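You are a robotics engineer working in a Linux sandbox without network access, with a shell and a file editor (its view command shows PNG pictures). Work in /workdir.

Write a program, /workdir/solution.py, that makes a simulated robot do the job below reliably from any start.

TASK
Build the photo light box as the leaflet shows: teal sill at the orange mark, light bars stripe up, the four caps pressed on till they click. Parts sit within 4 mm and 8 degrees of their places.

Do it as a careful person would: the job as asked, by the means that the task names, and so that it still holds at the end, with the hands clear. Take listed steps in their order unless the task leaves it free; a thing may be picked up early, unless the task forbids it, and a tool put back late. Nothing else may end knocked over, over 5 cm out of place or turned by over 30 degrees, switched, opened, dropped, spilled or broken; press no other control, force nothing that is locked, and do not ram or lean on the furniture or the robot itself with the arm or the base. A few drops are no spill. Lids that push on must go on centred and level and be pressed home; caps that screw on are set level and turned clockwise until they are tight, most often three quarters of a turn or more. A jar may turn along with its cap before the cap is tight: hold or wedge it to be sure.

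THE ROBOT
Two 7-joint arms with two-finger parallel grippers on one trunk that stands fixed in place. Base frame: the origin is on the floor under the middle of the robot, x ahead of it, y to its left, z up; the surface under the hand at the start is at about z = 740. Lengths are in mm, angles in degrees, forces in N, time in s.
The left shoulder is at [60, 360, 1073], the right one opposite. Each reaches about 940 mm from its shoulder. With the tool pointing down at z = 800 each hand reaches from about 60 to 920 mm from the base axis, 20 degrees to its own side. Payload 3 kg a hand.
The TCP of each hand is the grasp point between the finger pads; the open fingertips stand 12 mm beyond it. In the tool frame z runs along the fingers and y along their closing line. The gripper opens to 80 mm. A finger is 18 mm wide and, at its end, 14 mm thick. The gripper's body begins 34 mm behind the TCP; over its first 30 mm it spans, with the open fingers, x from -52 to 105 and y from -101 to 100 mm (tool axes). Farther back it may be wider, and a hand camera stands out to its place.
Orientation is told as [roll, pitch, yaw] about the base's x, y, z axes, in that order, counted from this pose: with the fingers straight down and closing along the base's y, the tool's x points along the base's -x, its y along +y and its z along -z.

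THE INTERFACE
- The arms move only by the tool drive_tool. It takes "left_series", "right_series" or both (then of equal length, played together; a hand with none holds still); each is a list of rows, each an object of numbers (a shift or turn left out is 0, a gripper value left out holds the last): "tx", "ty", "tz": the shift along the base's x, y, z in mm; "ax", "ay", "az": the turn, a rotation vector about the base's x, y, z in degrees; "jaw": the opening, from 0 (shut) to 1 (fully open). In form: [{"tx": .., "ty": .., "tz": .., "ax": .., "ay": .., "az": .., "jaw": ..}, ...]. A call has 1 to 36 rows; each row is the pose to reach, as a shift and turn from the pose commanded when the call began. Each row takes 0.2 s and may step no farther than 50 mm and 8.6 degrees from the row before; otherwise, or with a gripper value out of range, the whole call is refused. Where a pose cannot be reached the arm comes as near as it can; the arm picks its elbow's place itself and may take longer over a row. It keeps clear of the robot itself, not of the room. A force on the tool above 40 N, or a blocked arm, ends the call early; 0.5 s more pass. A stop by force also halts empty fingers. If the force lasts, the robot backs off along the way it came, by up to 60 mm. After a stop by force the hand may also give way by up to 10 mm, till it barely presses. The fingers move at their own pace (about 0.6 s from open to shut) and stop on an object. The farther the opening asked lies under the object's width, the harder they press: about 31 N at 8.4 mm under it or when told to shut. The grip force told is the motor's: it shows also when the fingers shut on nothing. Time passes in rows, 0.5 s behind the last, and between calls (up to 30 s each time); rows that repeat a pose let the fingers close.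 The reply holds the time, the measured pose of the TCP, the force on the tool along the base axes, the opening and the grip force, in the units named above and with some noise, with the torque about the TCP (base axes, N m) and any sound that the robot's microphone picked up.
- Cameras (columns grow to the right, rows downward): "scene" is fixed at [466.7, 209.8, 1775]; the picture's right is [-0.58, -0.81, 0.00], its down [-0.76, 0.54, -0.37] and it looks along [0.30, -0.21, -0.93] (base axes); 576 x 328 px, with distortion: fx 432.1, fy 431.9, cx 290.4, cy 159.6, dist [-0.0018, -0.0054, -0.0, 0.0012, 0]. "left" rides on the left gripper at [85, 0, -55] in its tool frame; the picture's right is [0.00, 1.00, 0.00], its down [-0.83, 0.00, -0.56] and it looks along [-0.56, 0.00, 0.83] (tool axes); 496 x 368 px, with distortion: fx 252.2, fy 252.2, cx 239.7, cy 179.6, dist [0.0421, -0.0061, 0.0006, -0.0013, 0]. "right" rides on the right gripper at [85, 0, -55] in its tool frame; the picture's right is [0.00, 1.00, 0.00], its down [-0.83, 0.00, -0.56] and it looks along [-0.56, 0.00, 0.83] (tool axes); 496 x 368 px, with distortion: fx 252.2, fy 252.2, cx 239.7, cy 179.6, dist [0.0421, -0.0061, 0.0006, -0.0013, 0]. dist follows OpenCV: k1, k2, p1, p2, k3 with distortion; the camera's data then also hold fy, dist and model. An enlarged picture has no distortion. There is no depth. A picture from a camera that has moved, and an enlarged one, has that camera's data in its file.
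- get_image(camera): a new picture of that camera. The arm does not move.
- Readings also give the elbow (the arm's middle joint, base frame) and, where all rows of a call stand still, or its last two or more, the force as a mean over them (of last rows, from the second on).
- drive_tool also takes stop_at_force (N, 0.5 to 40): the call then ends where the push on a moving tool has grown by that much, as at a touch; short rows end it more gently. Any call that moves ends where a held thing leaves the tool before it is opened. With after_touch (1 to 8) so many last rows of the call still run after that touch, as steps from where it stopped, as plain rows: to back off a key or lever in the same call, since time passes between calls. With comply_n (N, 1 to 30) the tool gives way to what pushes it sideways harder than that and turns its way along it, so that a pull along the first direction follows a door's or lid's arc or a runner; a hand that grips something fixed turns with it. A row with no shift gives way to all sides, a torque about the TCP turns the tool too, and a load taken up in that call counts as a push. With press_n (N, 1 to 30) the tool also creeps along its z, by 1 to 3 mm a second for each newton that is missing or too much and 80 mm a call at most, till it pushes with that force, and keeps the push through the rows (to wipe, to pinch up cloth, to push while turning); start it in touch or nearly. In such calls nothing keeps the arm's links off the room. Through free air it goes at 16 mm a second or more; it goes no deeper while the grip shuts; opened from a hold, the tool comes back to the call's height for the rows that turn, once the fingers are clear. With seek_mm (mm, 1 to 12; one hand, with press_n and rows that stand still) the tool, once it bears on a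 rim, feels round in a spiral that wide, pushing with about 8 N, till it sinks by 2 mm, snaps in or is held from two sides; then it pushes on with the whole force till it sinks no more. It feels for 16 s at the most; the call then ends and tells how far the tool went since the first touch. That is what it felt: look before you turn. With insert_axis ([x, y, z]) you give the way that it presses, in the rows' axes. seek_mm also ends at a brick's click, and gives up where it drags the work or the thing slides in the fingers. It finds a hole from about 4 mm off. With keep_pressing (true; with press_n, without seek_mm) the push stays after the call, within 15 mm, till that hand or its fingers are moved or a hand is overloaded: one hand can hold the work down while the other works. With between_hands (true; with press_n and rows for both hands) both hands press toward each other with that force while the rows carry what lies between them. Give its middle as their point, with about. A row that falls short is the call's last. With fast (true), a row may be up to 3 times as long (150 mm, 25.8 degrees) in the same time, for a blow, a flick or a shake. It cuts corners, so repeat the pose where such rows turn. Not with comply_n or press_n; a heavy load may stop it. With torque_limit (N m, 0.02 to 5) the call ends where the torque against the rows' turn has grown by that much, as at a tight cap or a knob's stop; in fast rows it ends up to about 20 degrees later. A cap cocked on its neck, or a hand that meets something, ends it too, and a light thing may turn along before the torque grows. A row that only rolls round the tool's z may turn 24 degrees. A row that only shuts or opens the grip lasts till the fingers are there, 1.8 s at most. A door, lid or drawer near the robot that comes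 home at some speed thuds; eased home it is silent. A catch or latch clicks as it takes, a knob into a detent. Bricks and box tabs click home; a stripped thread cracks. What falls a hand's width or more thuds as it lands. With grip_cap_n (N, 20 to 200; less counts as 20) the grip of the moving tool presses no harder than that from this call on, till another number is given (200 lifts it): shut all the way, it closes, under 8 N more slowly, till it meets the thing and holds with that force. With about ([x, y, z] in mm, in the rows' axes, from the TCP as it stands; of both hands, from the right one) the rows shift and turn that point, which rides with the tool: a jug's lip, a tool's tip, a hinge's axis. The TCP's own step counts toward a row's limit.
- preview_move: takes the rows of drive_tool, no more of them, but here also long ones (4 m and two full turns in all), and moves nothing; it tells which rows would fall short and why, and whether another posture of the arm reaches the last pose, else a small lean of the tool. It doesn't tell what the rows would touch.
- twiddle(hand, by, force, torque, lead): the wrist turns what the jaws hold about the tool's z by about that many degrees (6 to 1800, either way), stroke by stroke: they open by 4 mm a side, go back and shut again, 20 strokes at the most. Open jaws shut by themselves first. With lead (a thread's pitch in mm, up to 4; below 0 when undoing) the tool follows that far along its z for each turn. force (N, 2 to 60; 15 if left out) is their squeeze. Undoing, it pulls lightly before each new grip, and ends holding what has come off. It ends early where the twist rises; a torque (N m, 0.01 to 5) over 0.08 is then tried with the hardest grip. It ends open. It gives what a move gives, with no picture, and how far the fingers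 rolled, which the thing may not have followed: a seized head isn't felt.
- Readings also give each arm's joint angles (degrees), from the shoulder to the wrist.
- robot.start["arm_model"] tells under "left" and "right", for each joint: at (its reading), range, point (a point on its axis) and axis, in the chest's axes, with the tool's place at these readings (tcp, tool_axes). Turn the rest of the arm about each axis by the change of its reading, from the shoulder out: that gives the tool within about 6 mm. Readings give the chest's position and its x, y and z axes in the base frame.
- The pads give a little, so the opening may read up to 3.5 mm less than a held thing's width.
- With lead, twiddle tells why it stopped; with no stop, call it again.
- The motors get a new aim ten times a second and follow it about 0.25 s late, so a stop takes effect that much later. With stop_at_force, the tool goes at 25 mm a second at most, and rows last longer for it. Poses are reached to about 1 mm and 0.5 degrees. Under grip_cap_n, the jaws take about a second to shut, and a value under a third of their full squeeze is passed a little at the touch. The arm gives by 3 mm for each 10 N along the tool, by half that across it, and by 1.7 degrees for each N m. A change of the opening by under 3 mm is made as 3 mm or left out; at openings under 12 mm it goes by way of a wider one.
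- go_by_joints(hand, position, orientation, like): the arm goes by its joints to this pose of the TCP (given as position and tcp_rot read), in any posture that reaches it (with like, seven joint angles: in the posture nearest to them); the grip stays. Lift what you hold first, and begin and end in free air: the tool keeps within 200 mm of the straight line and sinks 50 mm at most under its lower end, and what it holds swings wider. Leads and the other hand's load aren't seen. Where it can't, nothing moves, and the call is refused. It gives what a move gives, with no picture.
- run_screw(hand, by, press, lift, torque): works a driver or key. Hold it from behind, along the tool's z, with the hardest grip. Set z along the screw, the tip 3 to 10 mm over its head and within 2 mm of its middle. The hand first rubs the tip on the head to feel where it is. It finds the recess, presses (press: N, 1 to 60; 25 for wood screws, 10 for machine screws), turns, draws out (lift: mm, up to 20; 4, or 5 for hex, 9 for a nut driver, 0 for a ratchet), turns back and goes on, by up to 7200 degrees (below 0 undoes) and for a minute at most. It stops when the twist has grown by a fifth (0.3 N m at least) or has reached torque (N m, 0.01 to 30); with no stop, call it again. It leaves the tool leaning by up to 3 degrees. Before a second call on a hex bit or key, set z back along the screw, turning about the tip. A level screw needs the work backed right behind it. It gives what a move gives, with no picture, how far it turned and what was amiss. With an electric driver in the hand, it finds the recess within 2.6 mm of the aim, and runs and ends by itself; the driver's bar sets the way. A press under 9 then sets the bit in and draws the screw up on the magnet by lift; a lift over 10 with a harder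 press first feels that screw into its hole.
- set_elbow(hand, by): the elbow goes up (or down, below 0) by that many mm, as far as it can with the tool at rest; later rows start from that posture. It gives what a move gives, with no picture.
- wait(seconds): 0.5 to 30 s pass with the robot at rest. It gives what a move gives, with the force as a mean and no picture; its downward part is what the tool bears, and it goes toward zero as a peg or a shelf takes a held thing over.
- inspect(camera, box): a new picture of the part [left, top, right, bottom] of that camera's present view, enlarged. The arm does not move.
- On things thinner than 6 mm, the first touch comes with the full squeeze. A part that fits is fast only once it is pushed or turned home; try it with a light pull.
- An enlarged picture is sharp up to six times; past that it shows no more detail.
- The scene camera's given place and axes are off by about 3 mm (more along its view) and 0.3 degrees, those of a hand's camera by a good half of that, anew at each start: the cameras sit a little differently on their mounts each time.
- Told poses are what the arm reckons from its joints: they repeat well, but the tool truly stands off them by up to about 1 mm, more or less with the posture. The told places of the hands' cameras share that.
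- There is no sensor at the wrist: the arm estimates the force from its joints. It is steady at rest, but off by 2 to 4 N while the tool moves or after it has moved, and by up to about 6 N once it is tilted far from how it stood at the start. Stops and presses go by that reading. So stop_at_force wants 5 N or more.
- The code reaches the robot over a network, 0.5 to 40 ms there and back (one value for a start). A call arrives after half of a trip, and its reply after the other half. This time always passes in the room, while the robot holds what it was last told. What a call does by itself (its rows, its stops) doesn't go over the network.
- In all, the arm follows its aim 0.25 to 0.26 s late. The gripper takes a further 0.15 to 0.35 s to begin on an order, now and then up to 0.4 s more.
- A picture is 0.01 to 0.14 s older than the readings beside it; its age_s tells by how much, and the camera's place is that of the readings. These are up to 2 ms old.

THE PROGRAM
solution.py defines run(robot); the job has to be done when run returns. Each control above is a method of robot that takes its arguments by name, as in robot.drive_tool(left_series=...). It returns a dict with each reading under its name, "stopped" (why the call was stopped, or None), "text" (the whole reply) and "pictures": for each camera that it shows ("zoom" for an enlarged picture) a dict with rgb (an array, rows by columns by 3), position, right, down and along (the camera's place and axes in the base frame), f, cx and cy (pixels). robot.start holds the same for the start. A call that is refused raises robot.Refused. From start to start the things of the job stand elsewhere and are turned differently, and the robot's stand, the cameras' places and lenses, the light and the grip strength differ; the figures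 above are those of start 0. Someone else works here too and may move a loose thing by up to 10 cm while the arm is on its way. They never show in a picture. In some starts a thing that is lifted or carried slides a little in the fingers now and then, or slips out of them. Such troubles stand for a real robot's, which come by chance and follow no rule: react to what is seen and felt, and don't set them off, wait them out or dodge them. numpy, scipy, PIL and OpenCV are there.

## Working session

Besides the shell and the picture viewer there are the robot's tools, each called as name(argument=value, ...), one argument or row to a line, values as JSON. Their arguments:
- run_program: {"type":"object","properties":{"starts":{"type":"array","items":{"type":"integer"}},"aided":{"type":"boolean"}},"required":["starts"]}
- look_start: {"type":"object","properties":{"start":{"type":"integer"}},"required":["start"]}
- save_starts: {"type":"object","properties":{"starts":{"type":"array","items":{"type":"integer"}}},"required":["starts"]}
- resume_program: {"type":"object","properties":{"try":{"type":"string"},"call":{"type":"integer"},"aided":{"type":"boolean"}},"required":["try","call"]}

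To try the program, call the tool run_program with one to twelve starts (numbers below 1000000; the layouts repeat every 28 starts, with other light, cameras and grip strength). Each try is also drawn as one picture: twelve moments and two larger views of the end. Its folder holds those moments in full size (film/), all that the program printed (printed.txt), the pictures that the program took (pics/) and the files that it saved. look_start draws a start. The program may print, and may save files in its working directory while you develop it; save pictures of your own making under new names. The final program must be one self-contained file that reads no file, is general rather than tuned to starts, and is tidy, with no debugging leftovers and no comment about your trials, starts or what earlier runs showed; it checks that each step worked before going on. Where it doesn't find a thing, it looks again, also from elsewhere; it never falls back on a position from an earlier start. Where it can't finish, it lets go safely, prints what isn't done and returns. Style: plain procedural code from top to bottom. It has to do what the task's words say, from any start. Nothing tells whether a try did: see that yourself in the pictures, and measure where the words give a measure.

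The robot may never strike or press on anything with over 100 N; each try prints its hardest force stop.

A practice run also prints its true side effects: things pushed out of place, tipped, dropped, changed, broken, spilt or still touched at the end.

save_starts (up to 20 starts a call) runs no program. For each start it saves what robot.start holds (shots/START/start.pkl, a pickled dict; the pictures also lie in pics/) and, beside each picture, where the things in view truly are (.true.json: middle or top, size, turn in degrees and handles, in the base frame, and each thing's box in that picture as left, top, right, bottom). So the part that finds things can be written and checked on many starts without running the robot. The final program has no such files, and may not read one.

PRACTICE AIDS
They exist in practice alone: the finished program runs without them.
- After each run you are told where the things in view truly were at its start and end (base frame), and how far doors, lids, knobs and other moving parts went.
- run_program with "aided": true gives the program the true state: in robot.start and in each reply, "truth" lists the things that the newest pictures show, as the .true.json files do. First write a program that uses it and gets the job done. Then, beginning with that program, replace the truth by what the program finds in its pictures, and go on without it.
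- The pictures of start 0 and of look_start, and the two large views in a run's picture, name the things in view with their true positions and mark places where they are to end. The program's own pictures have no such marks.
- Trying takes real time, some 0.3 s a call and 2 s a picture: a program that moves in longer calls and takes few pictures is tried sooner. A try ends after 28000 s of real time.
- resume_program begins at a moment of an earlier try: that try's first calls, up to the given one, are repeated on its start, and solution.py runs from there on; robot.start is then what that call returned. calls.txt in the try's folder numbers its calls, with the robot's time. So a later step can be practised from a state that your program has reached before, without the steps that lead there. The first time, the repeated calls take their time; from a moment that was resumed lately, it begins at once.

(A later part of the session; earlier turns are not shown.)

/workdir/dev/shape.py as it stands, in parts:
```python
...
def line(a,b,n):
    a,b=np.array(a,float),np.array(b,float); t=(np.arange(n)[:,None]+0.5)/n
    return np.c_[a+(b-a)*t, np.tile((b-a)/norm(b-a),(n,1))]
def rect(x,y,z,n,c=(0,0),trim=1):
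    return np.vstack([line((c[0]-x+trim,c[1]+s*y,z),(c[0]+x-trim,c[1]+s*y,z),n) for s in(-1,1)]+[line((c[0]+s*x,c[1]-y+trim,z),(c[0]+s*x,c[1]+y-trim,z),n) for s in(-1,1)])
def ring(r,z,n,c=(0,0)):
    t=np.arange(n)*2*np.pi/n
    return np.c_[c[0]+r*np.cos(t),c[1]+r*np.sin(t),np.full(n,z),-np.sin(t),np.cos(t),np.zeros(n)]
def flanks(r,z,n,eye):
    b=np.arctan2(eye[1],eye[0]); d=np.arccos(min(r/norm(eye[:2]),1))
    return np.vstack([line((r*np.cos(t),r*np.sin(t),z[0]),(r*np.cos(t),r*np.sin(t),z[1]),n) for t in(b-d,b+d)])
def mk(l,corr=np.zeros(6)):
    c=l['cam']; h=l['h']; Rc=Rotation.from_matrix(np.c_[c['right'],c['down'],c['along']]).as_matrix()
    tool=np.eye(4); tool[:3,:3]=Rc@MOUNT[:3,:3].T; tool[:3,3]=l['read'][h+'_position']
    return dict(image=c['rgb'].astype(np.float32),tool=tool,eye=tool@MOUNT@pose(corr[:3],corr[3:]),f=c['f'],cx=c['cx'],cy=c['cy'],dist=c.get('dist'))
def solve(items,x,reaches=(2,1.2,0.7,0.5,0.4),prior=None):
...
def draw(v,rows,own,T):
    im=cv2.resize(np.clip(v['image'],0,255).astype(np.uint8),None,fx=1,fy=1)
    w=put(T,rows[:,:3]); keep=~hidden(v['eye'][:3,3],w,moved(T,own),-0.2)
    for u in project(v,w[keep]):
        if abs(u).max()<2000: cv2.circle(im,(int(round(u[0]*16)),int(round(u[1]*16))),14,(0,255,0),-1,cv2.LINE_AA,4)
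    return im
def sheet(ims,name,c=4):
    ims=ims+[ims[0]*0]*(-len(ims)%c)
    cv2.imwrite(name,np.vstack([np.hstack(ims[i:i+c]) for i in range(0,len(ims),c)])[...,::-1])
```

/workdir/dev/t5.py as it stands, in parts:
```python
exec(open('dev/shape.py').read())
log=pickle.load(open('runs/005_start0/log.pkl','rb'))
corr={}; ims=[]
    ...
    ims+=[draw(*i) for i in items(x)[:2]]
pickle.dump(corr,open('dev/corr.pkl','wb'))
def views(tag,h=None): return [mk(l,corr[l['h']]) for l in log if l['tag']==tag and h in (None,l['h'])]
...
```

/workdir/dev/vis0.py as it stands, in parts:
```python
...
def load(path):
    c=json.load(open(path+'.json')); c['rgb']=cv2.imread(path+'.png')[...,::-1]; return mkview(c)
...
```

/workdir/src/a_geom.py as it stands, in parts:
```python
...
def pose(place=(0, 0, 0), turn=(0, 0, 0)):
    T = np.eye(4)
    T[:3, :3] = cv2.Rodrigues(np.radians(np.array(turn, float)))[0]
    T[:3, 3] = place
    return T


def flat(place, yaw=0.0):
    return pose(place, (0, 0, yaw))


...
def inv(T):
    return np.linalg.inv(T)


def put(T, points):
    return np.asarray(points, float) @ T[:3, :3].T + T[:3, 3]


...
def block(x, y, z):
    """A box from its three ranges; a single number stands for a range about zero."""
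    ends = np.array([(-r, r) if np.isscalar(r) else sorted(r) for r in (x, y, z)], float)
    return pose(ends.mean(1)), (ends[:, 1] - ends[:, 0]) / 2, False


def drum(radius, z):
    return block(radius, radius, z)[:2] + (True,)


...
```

View /workdir/m.png

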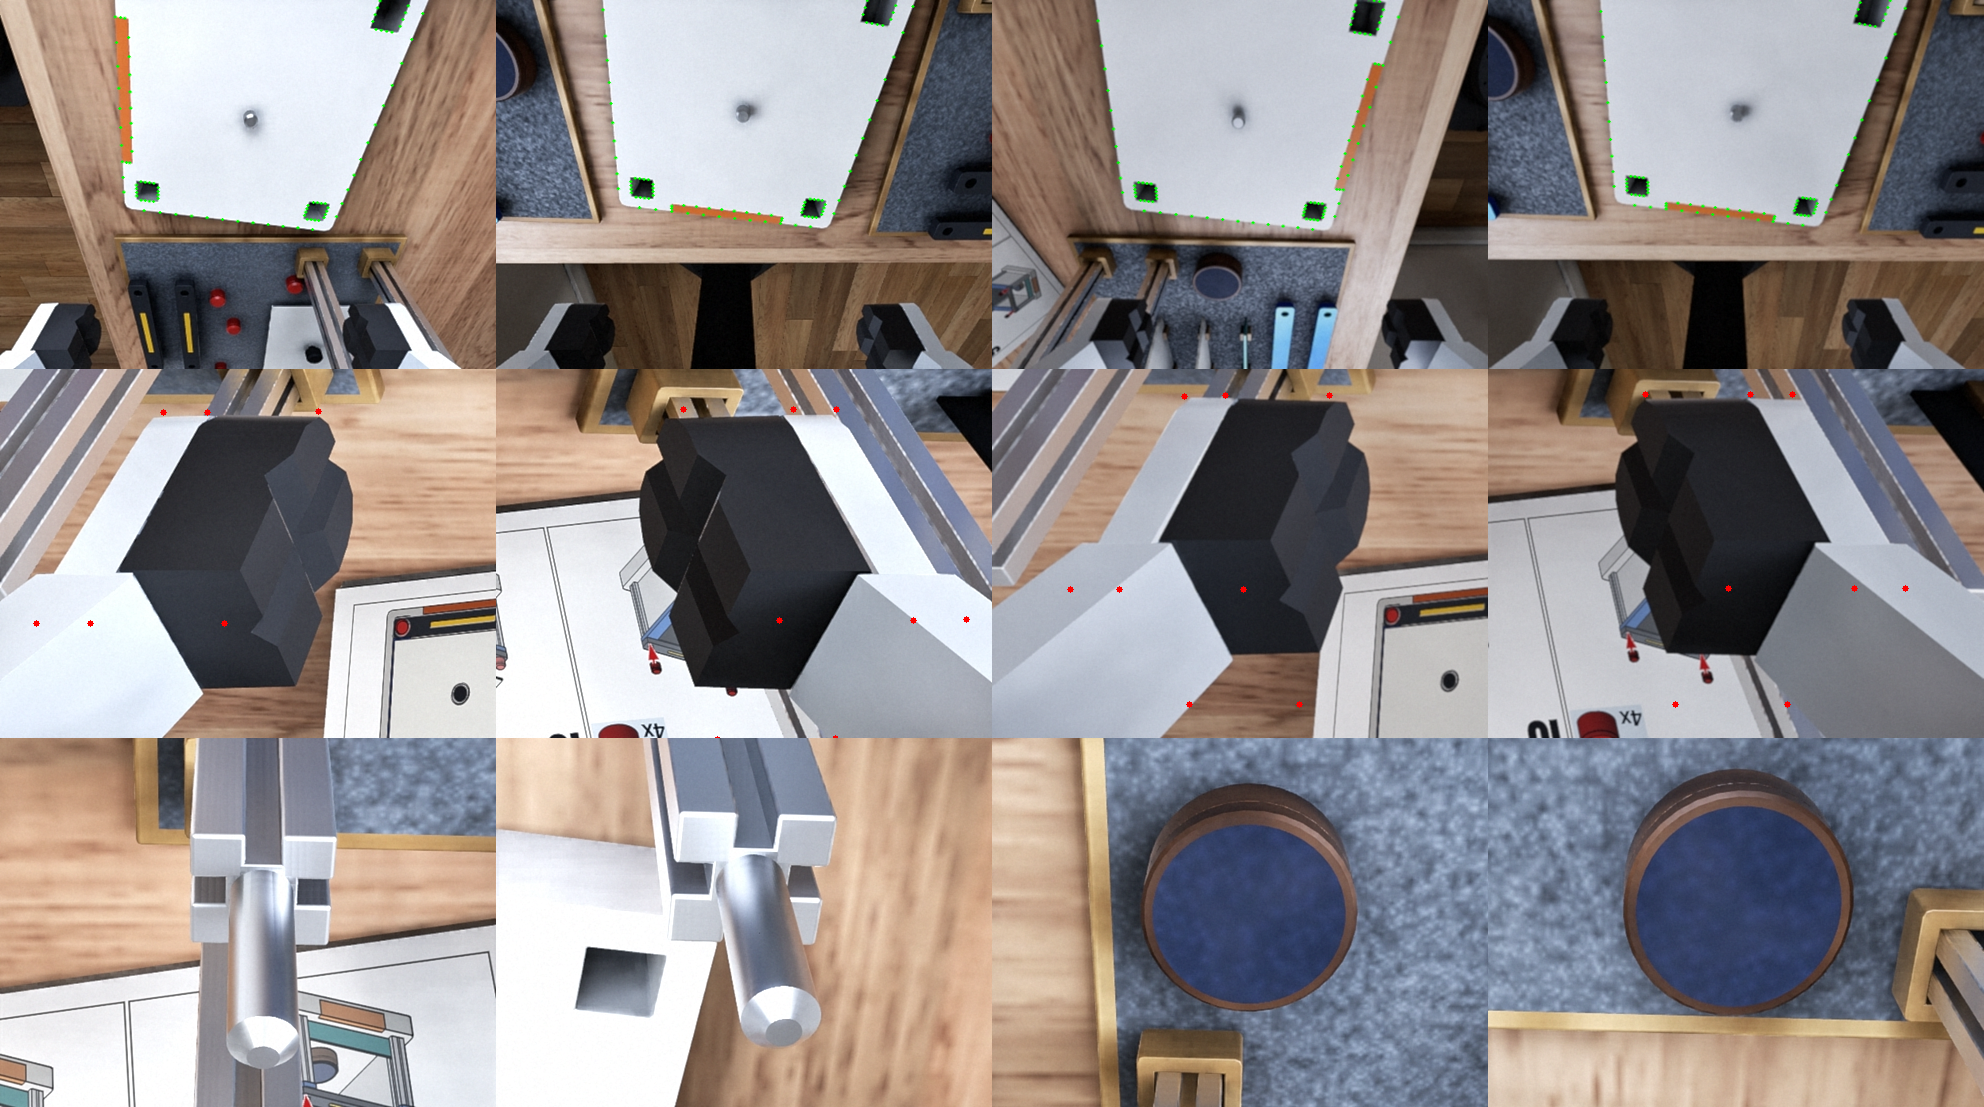

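View /workdir/m1.png

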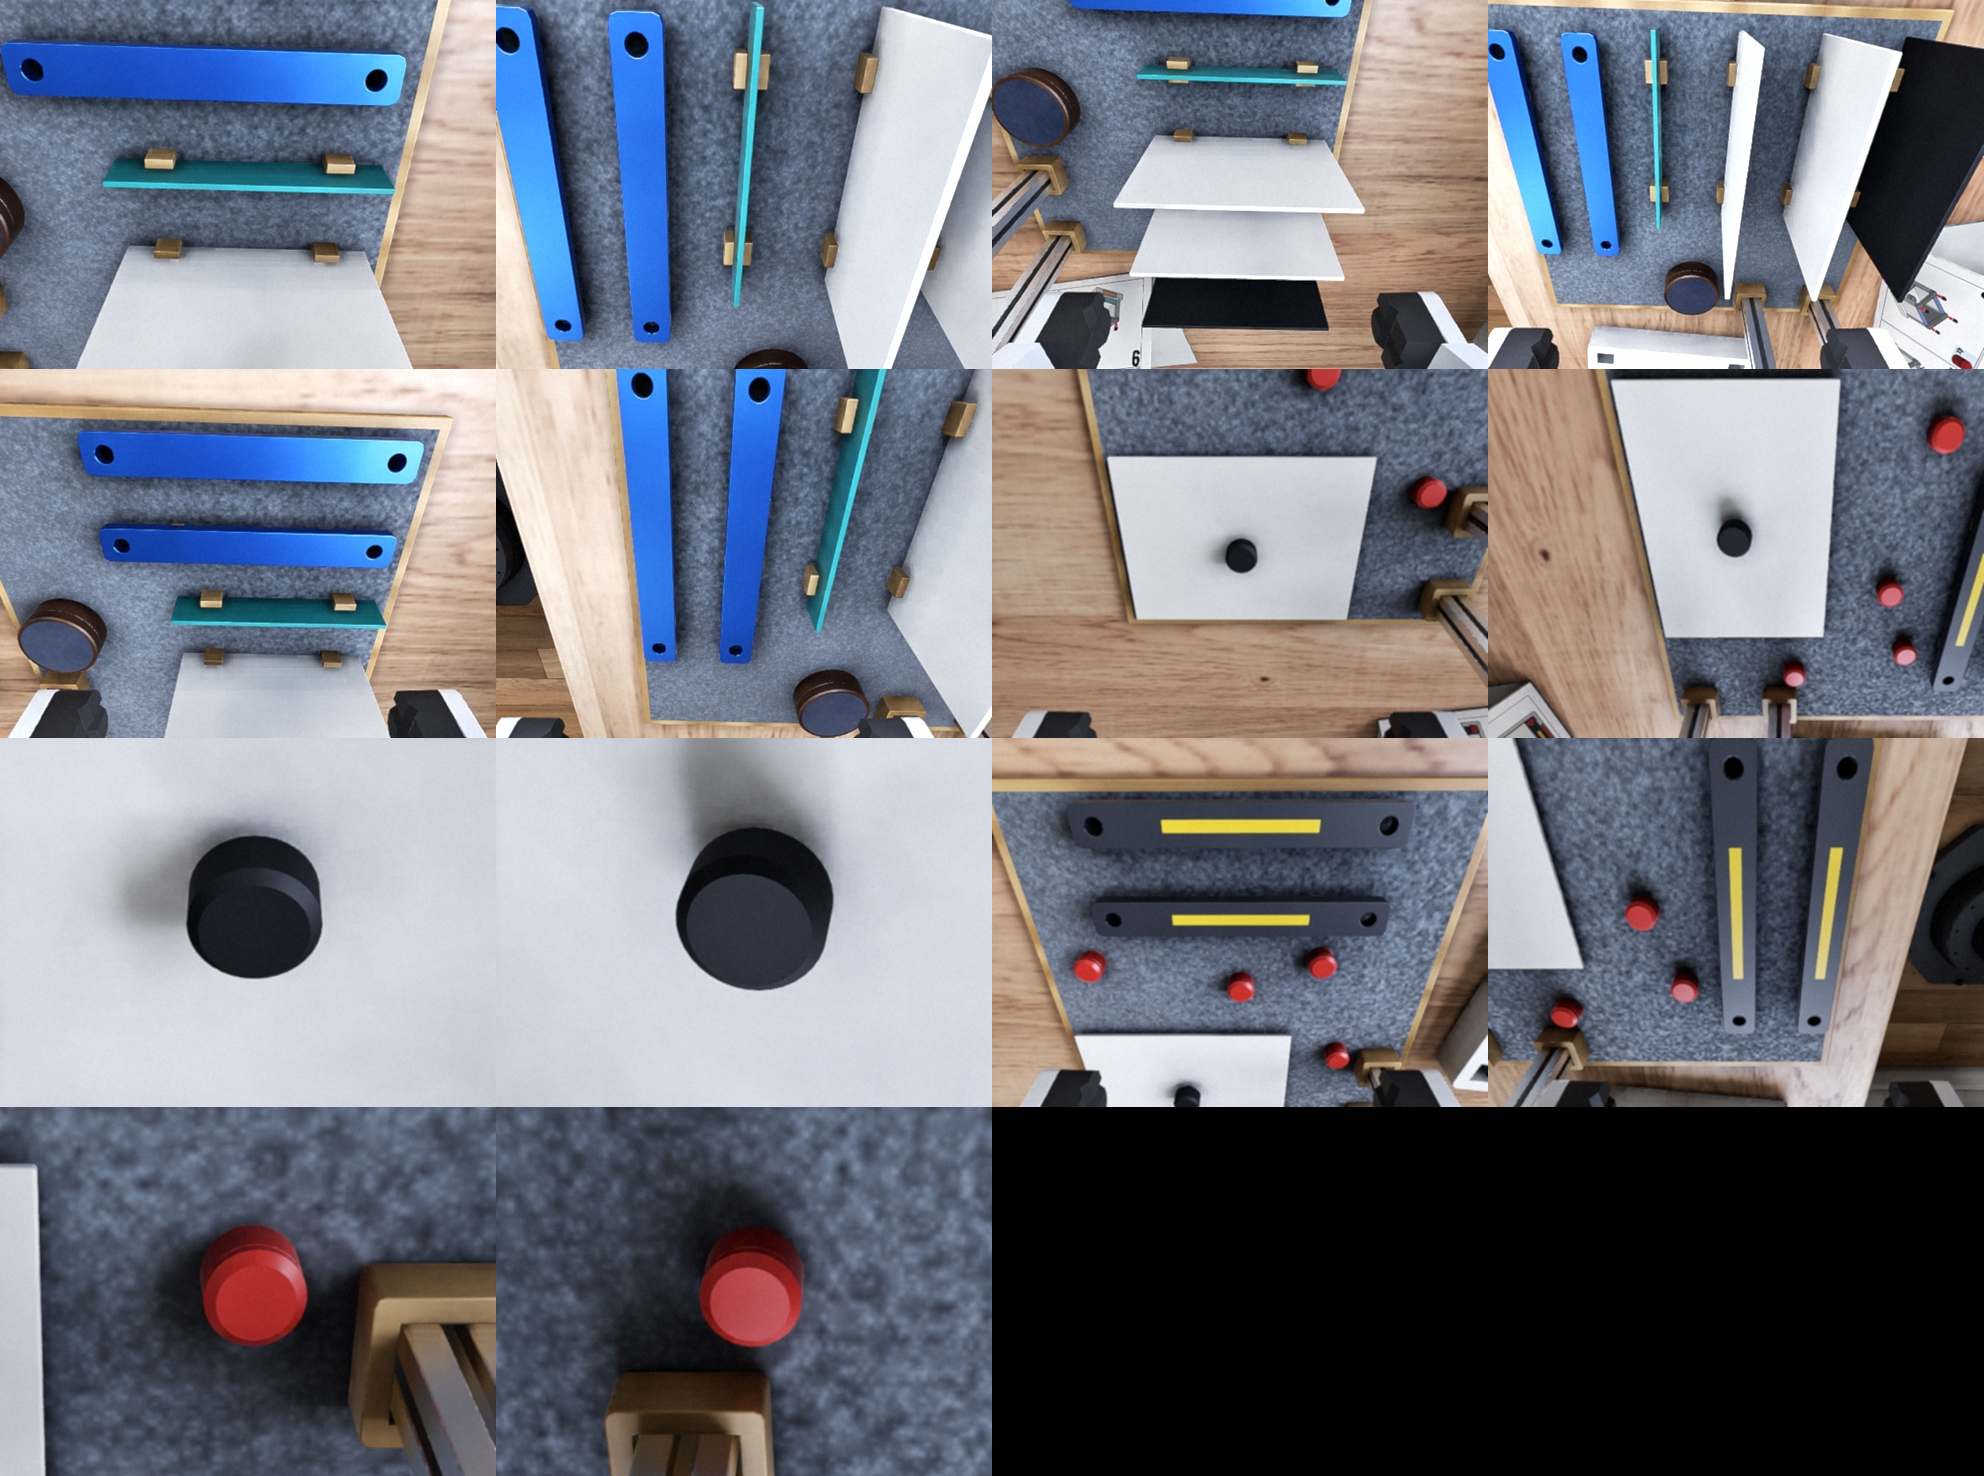

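```bash
cd /workdir; cat > dev/t6.py <<'EOF'
exec(open('dev/shape.py').read())
log=pickle.load(open('runs/005_start0/log.pkl','rb'))
corr=pickle.load(open('dev/corr.pkl','rb')); ims=[]
def views(tag,h=None): return [mk(l,corr[l['h']]) for l in log if l['tag']==tag and h in (None,l['h'])]
def job(tag,f,x,h=None,reaches=(2,1.2,0.7,0.5,0.4),prior=None,show=2):
    V=views(tag,h)
    def items(x):
        out=[]
        for v in V:
            T=flat(x[:3],x[3]) if tag!='finger' else v['tool']
            if tag=='panel': T=T@pose(turn=(x[4],0,0))
            rows,own=f(x[4:],put(inv(T),v['eye'][:3,3])); out.append((v,rows,own,T))
        return out
    x=solve(items,x,reaches,prior); print(tag,h,x)
    ims.extend([draw(*i) for i in items(x)][:show])
def finger(x,e):
    y,z0,z1,y2=x; R=[]
    for s in(-1,1):
        R+=[line((9,s*y,z0+1),(9,s*y,z1-2),10),line((9,s*43,z1),(9,s*(y-0.5),z1),6),line((-9,s*43,z0),(-9,s*(y-1),z0),6),line((9,s*43,z0),(9,s*(y-1),z0),6),line((9,s*y2,z0+1),(9,s*y2,z1-3),6)]
    return np.vstack(R),[]
for h in('left','right'): job('finger',finger,[0,0,0,0,50,-4,11.7,53.5],h,(1,0.7,0.4,0.3),show=1)
def post(x,e):
    a,g,d,top,r,rt,ch=x; R=[]
    own=[block((i*g,i*a),(j*g,j*a),(-130,0)) for i in(-1,1) for j in(-1,1)]+[block(d,d,(-130,0)),drum(r,(0,top-ch))]
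    for k in range(4):
        Q=flat((0,0,0),90*k)
        for s in(-1,1):
            for l in (line((a,s*(g+.5),0),(a,s*(a-.5),0),5),line((d+.5,s*g,0),(a-.5,s*g,0),4),line((a,s*g,-2),(a,s*g,-20),4)):
                R.append(np.c_[put(Q,l[:,:3]),put(Q,l[:,3:])])
        for l in (line((d,-g+.5,0),(d,g-.5,0),3),line((a,a,-2),(a,a,-20),6)): R.append(np.c_[put(Q,l[:,:3]),put(Q,l[:,3:])])
    return np.vstack(R+[ring(rt,top,12),ring(r,top-ch,24),flanks(r,(2,top-ch-1),8,e)]),own
job('post',post,[801,126.5,879,-2,9,2.4,4.5,28,4,1.7,3.5],reaches=(2,1.5,1,0.6,0.4,0.3,0.3))
def plinth(x,e):
    r,ri,c,h=x
    return np.vstack([ring(ri,0,40),ring(r,-c,40),ring(r,-h,40),flanks(r,(-h+2,-3),5,e)]),[drum(r,(-h,-c))]
job('plinth',plinth,[742.5,143.5,770,0,27,24,1.5,22])
def slab(L,t,h): 
    return np.vstack([rect(L,t,z,8,trim=0.5) for z in(0,-h)]+[line((i*L,j*t,-1),(i*L,j*t,-h+1),8) for i in(-1,1) for j in(-1,1)]),[block(L,t,(-h,0))]
job('sill',lambda x,e:slab(*x),[717.5,296.5,776,-92,69.5,1.5,28])
job('panel',lambda x,e:slab(*x[1:]),[772,295.5,853,-92,-2.7,69.5,1.5,105],reaches=(1.5,1,0.7,0.5,0.4))
def rail(x,e):
    L,w,s,r=x[:4]
    R=[rect(L,w,0,8,trim=4)]+[ring(r,0,16,(i*s,0)) for i in(-1,1)]
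    if len(x)>4: R.append(rect(x[4],x[5],0,6))
    return np.vstack(R),[]
job('rail',rail,[668.5,277.5,764,-92,87,11,75,4.9])
job('bar',rail,[646.5,-310,766,-90,87,11,75,4.9,40,3.5])
job('roof',lambda x,e:(rect(x[0],x[1],0,10),[]),[811.5,-355,758,-90,84,62],reaches=(3,2,1,0.6))
def knob(x,e):
    r,rt,c,h=x
    return np.vstack([ring(rt,0,30),ring(r,-c,30),ring(r,-h,30),flanks(r,(-h+1,-c-1),5,e)]),[drum(r,(-h,-c))]
job('knob',knob,[811.5,-355,774,0,11,9.3,2,16])
job('cap',knob,[771.5,-233,762,0,9,7.2,2,14])
sheet(ims,'m.png')
EOF
python3 dev/t6.py
```

```text
  rms 0.17
finger left [ 0.    0.    0.    0.   50.19 -3.67 11.32 53.96]
  rms 0.15
finger right [ 0.    0.    0.    0.   50.03 -3.4  11.61 54.13]
  rms 0.64
post None [801.83 127.15 877.35  -1.68   9.03   2.28   4.55  27.41   4.06   1.78   2.3 ]
  rms 0.45
plinth None [742.03 144.1  768.36   0.12  26.97  23.96   1.16  21.99]
  rms 0.27
sill None [716.88 296.62 773.54 -91.88  69.45   1.47  27.51]
  rms 0.44
panel None [771.   295.38 853.79 -92.72  -1.7   69.12   1.7  112.79]
  rms 0.27
rail None [667.92 277.25 761.48 -91.84  87.13  11.01  75.21   4.59]
  rms 0.28
bar None [ 646.43 -310.32  763.69  -90.2    86.8    10.95   75.13    4.48   40.37    3.26]
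  rms 0.15
roof None [ 811.23 -355.46  753.91  -90.25   84.15   62.18]
  rms 0.71
knob None [ 811.49 -355.01  772.74   -5.67   10.97    9.11    2.51   11.95]
  rms 0.2
cap None [ 771.51 -233.34  761.85   -0.01    9.05    7.45    3.4    15.03]
```

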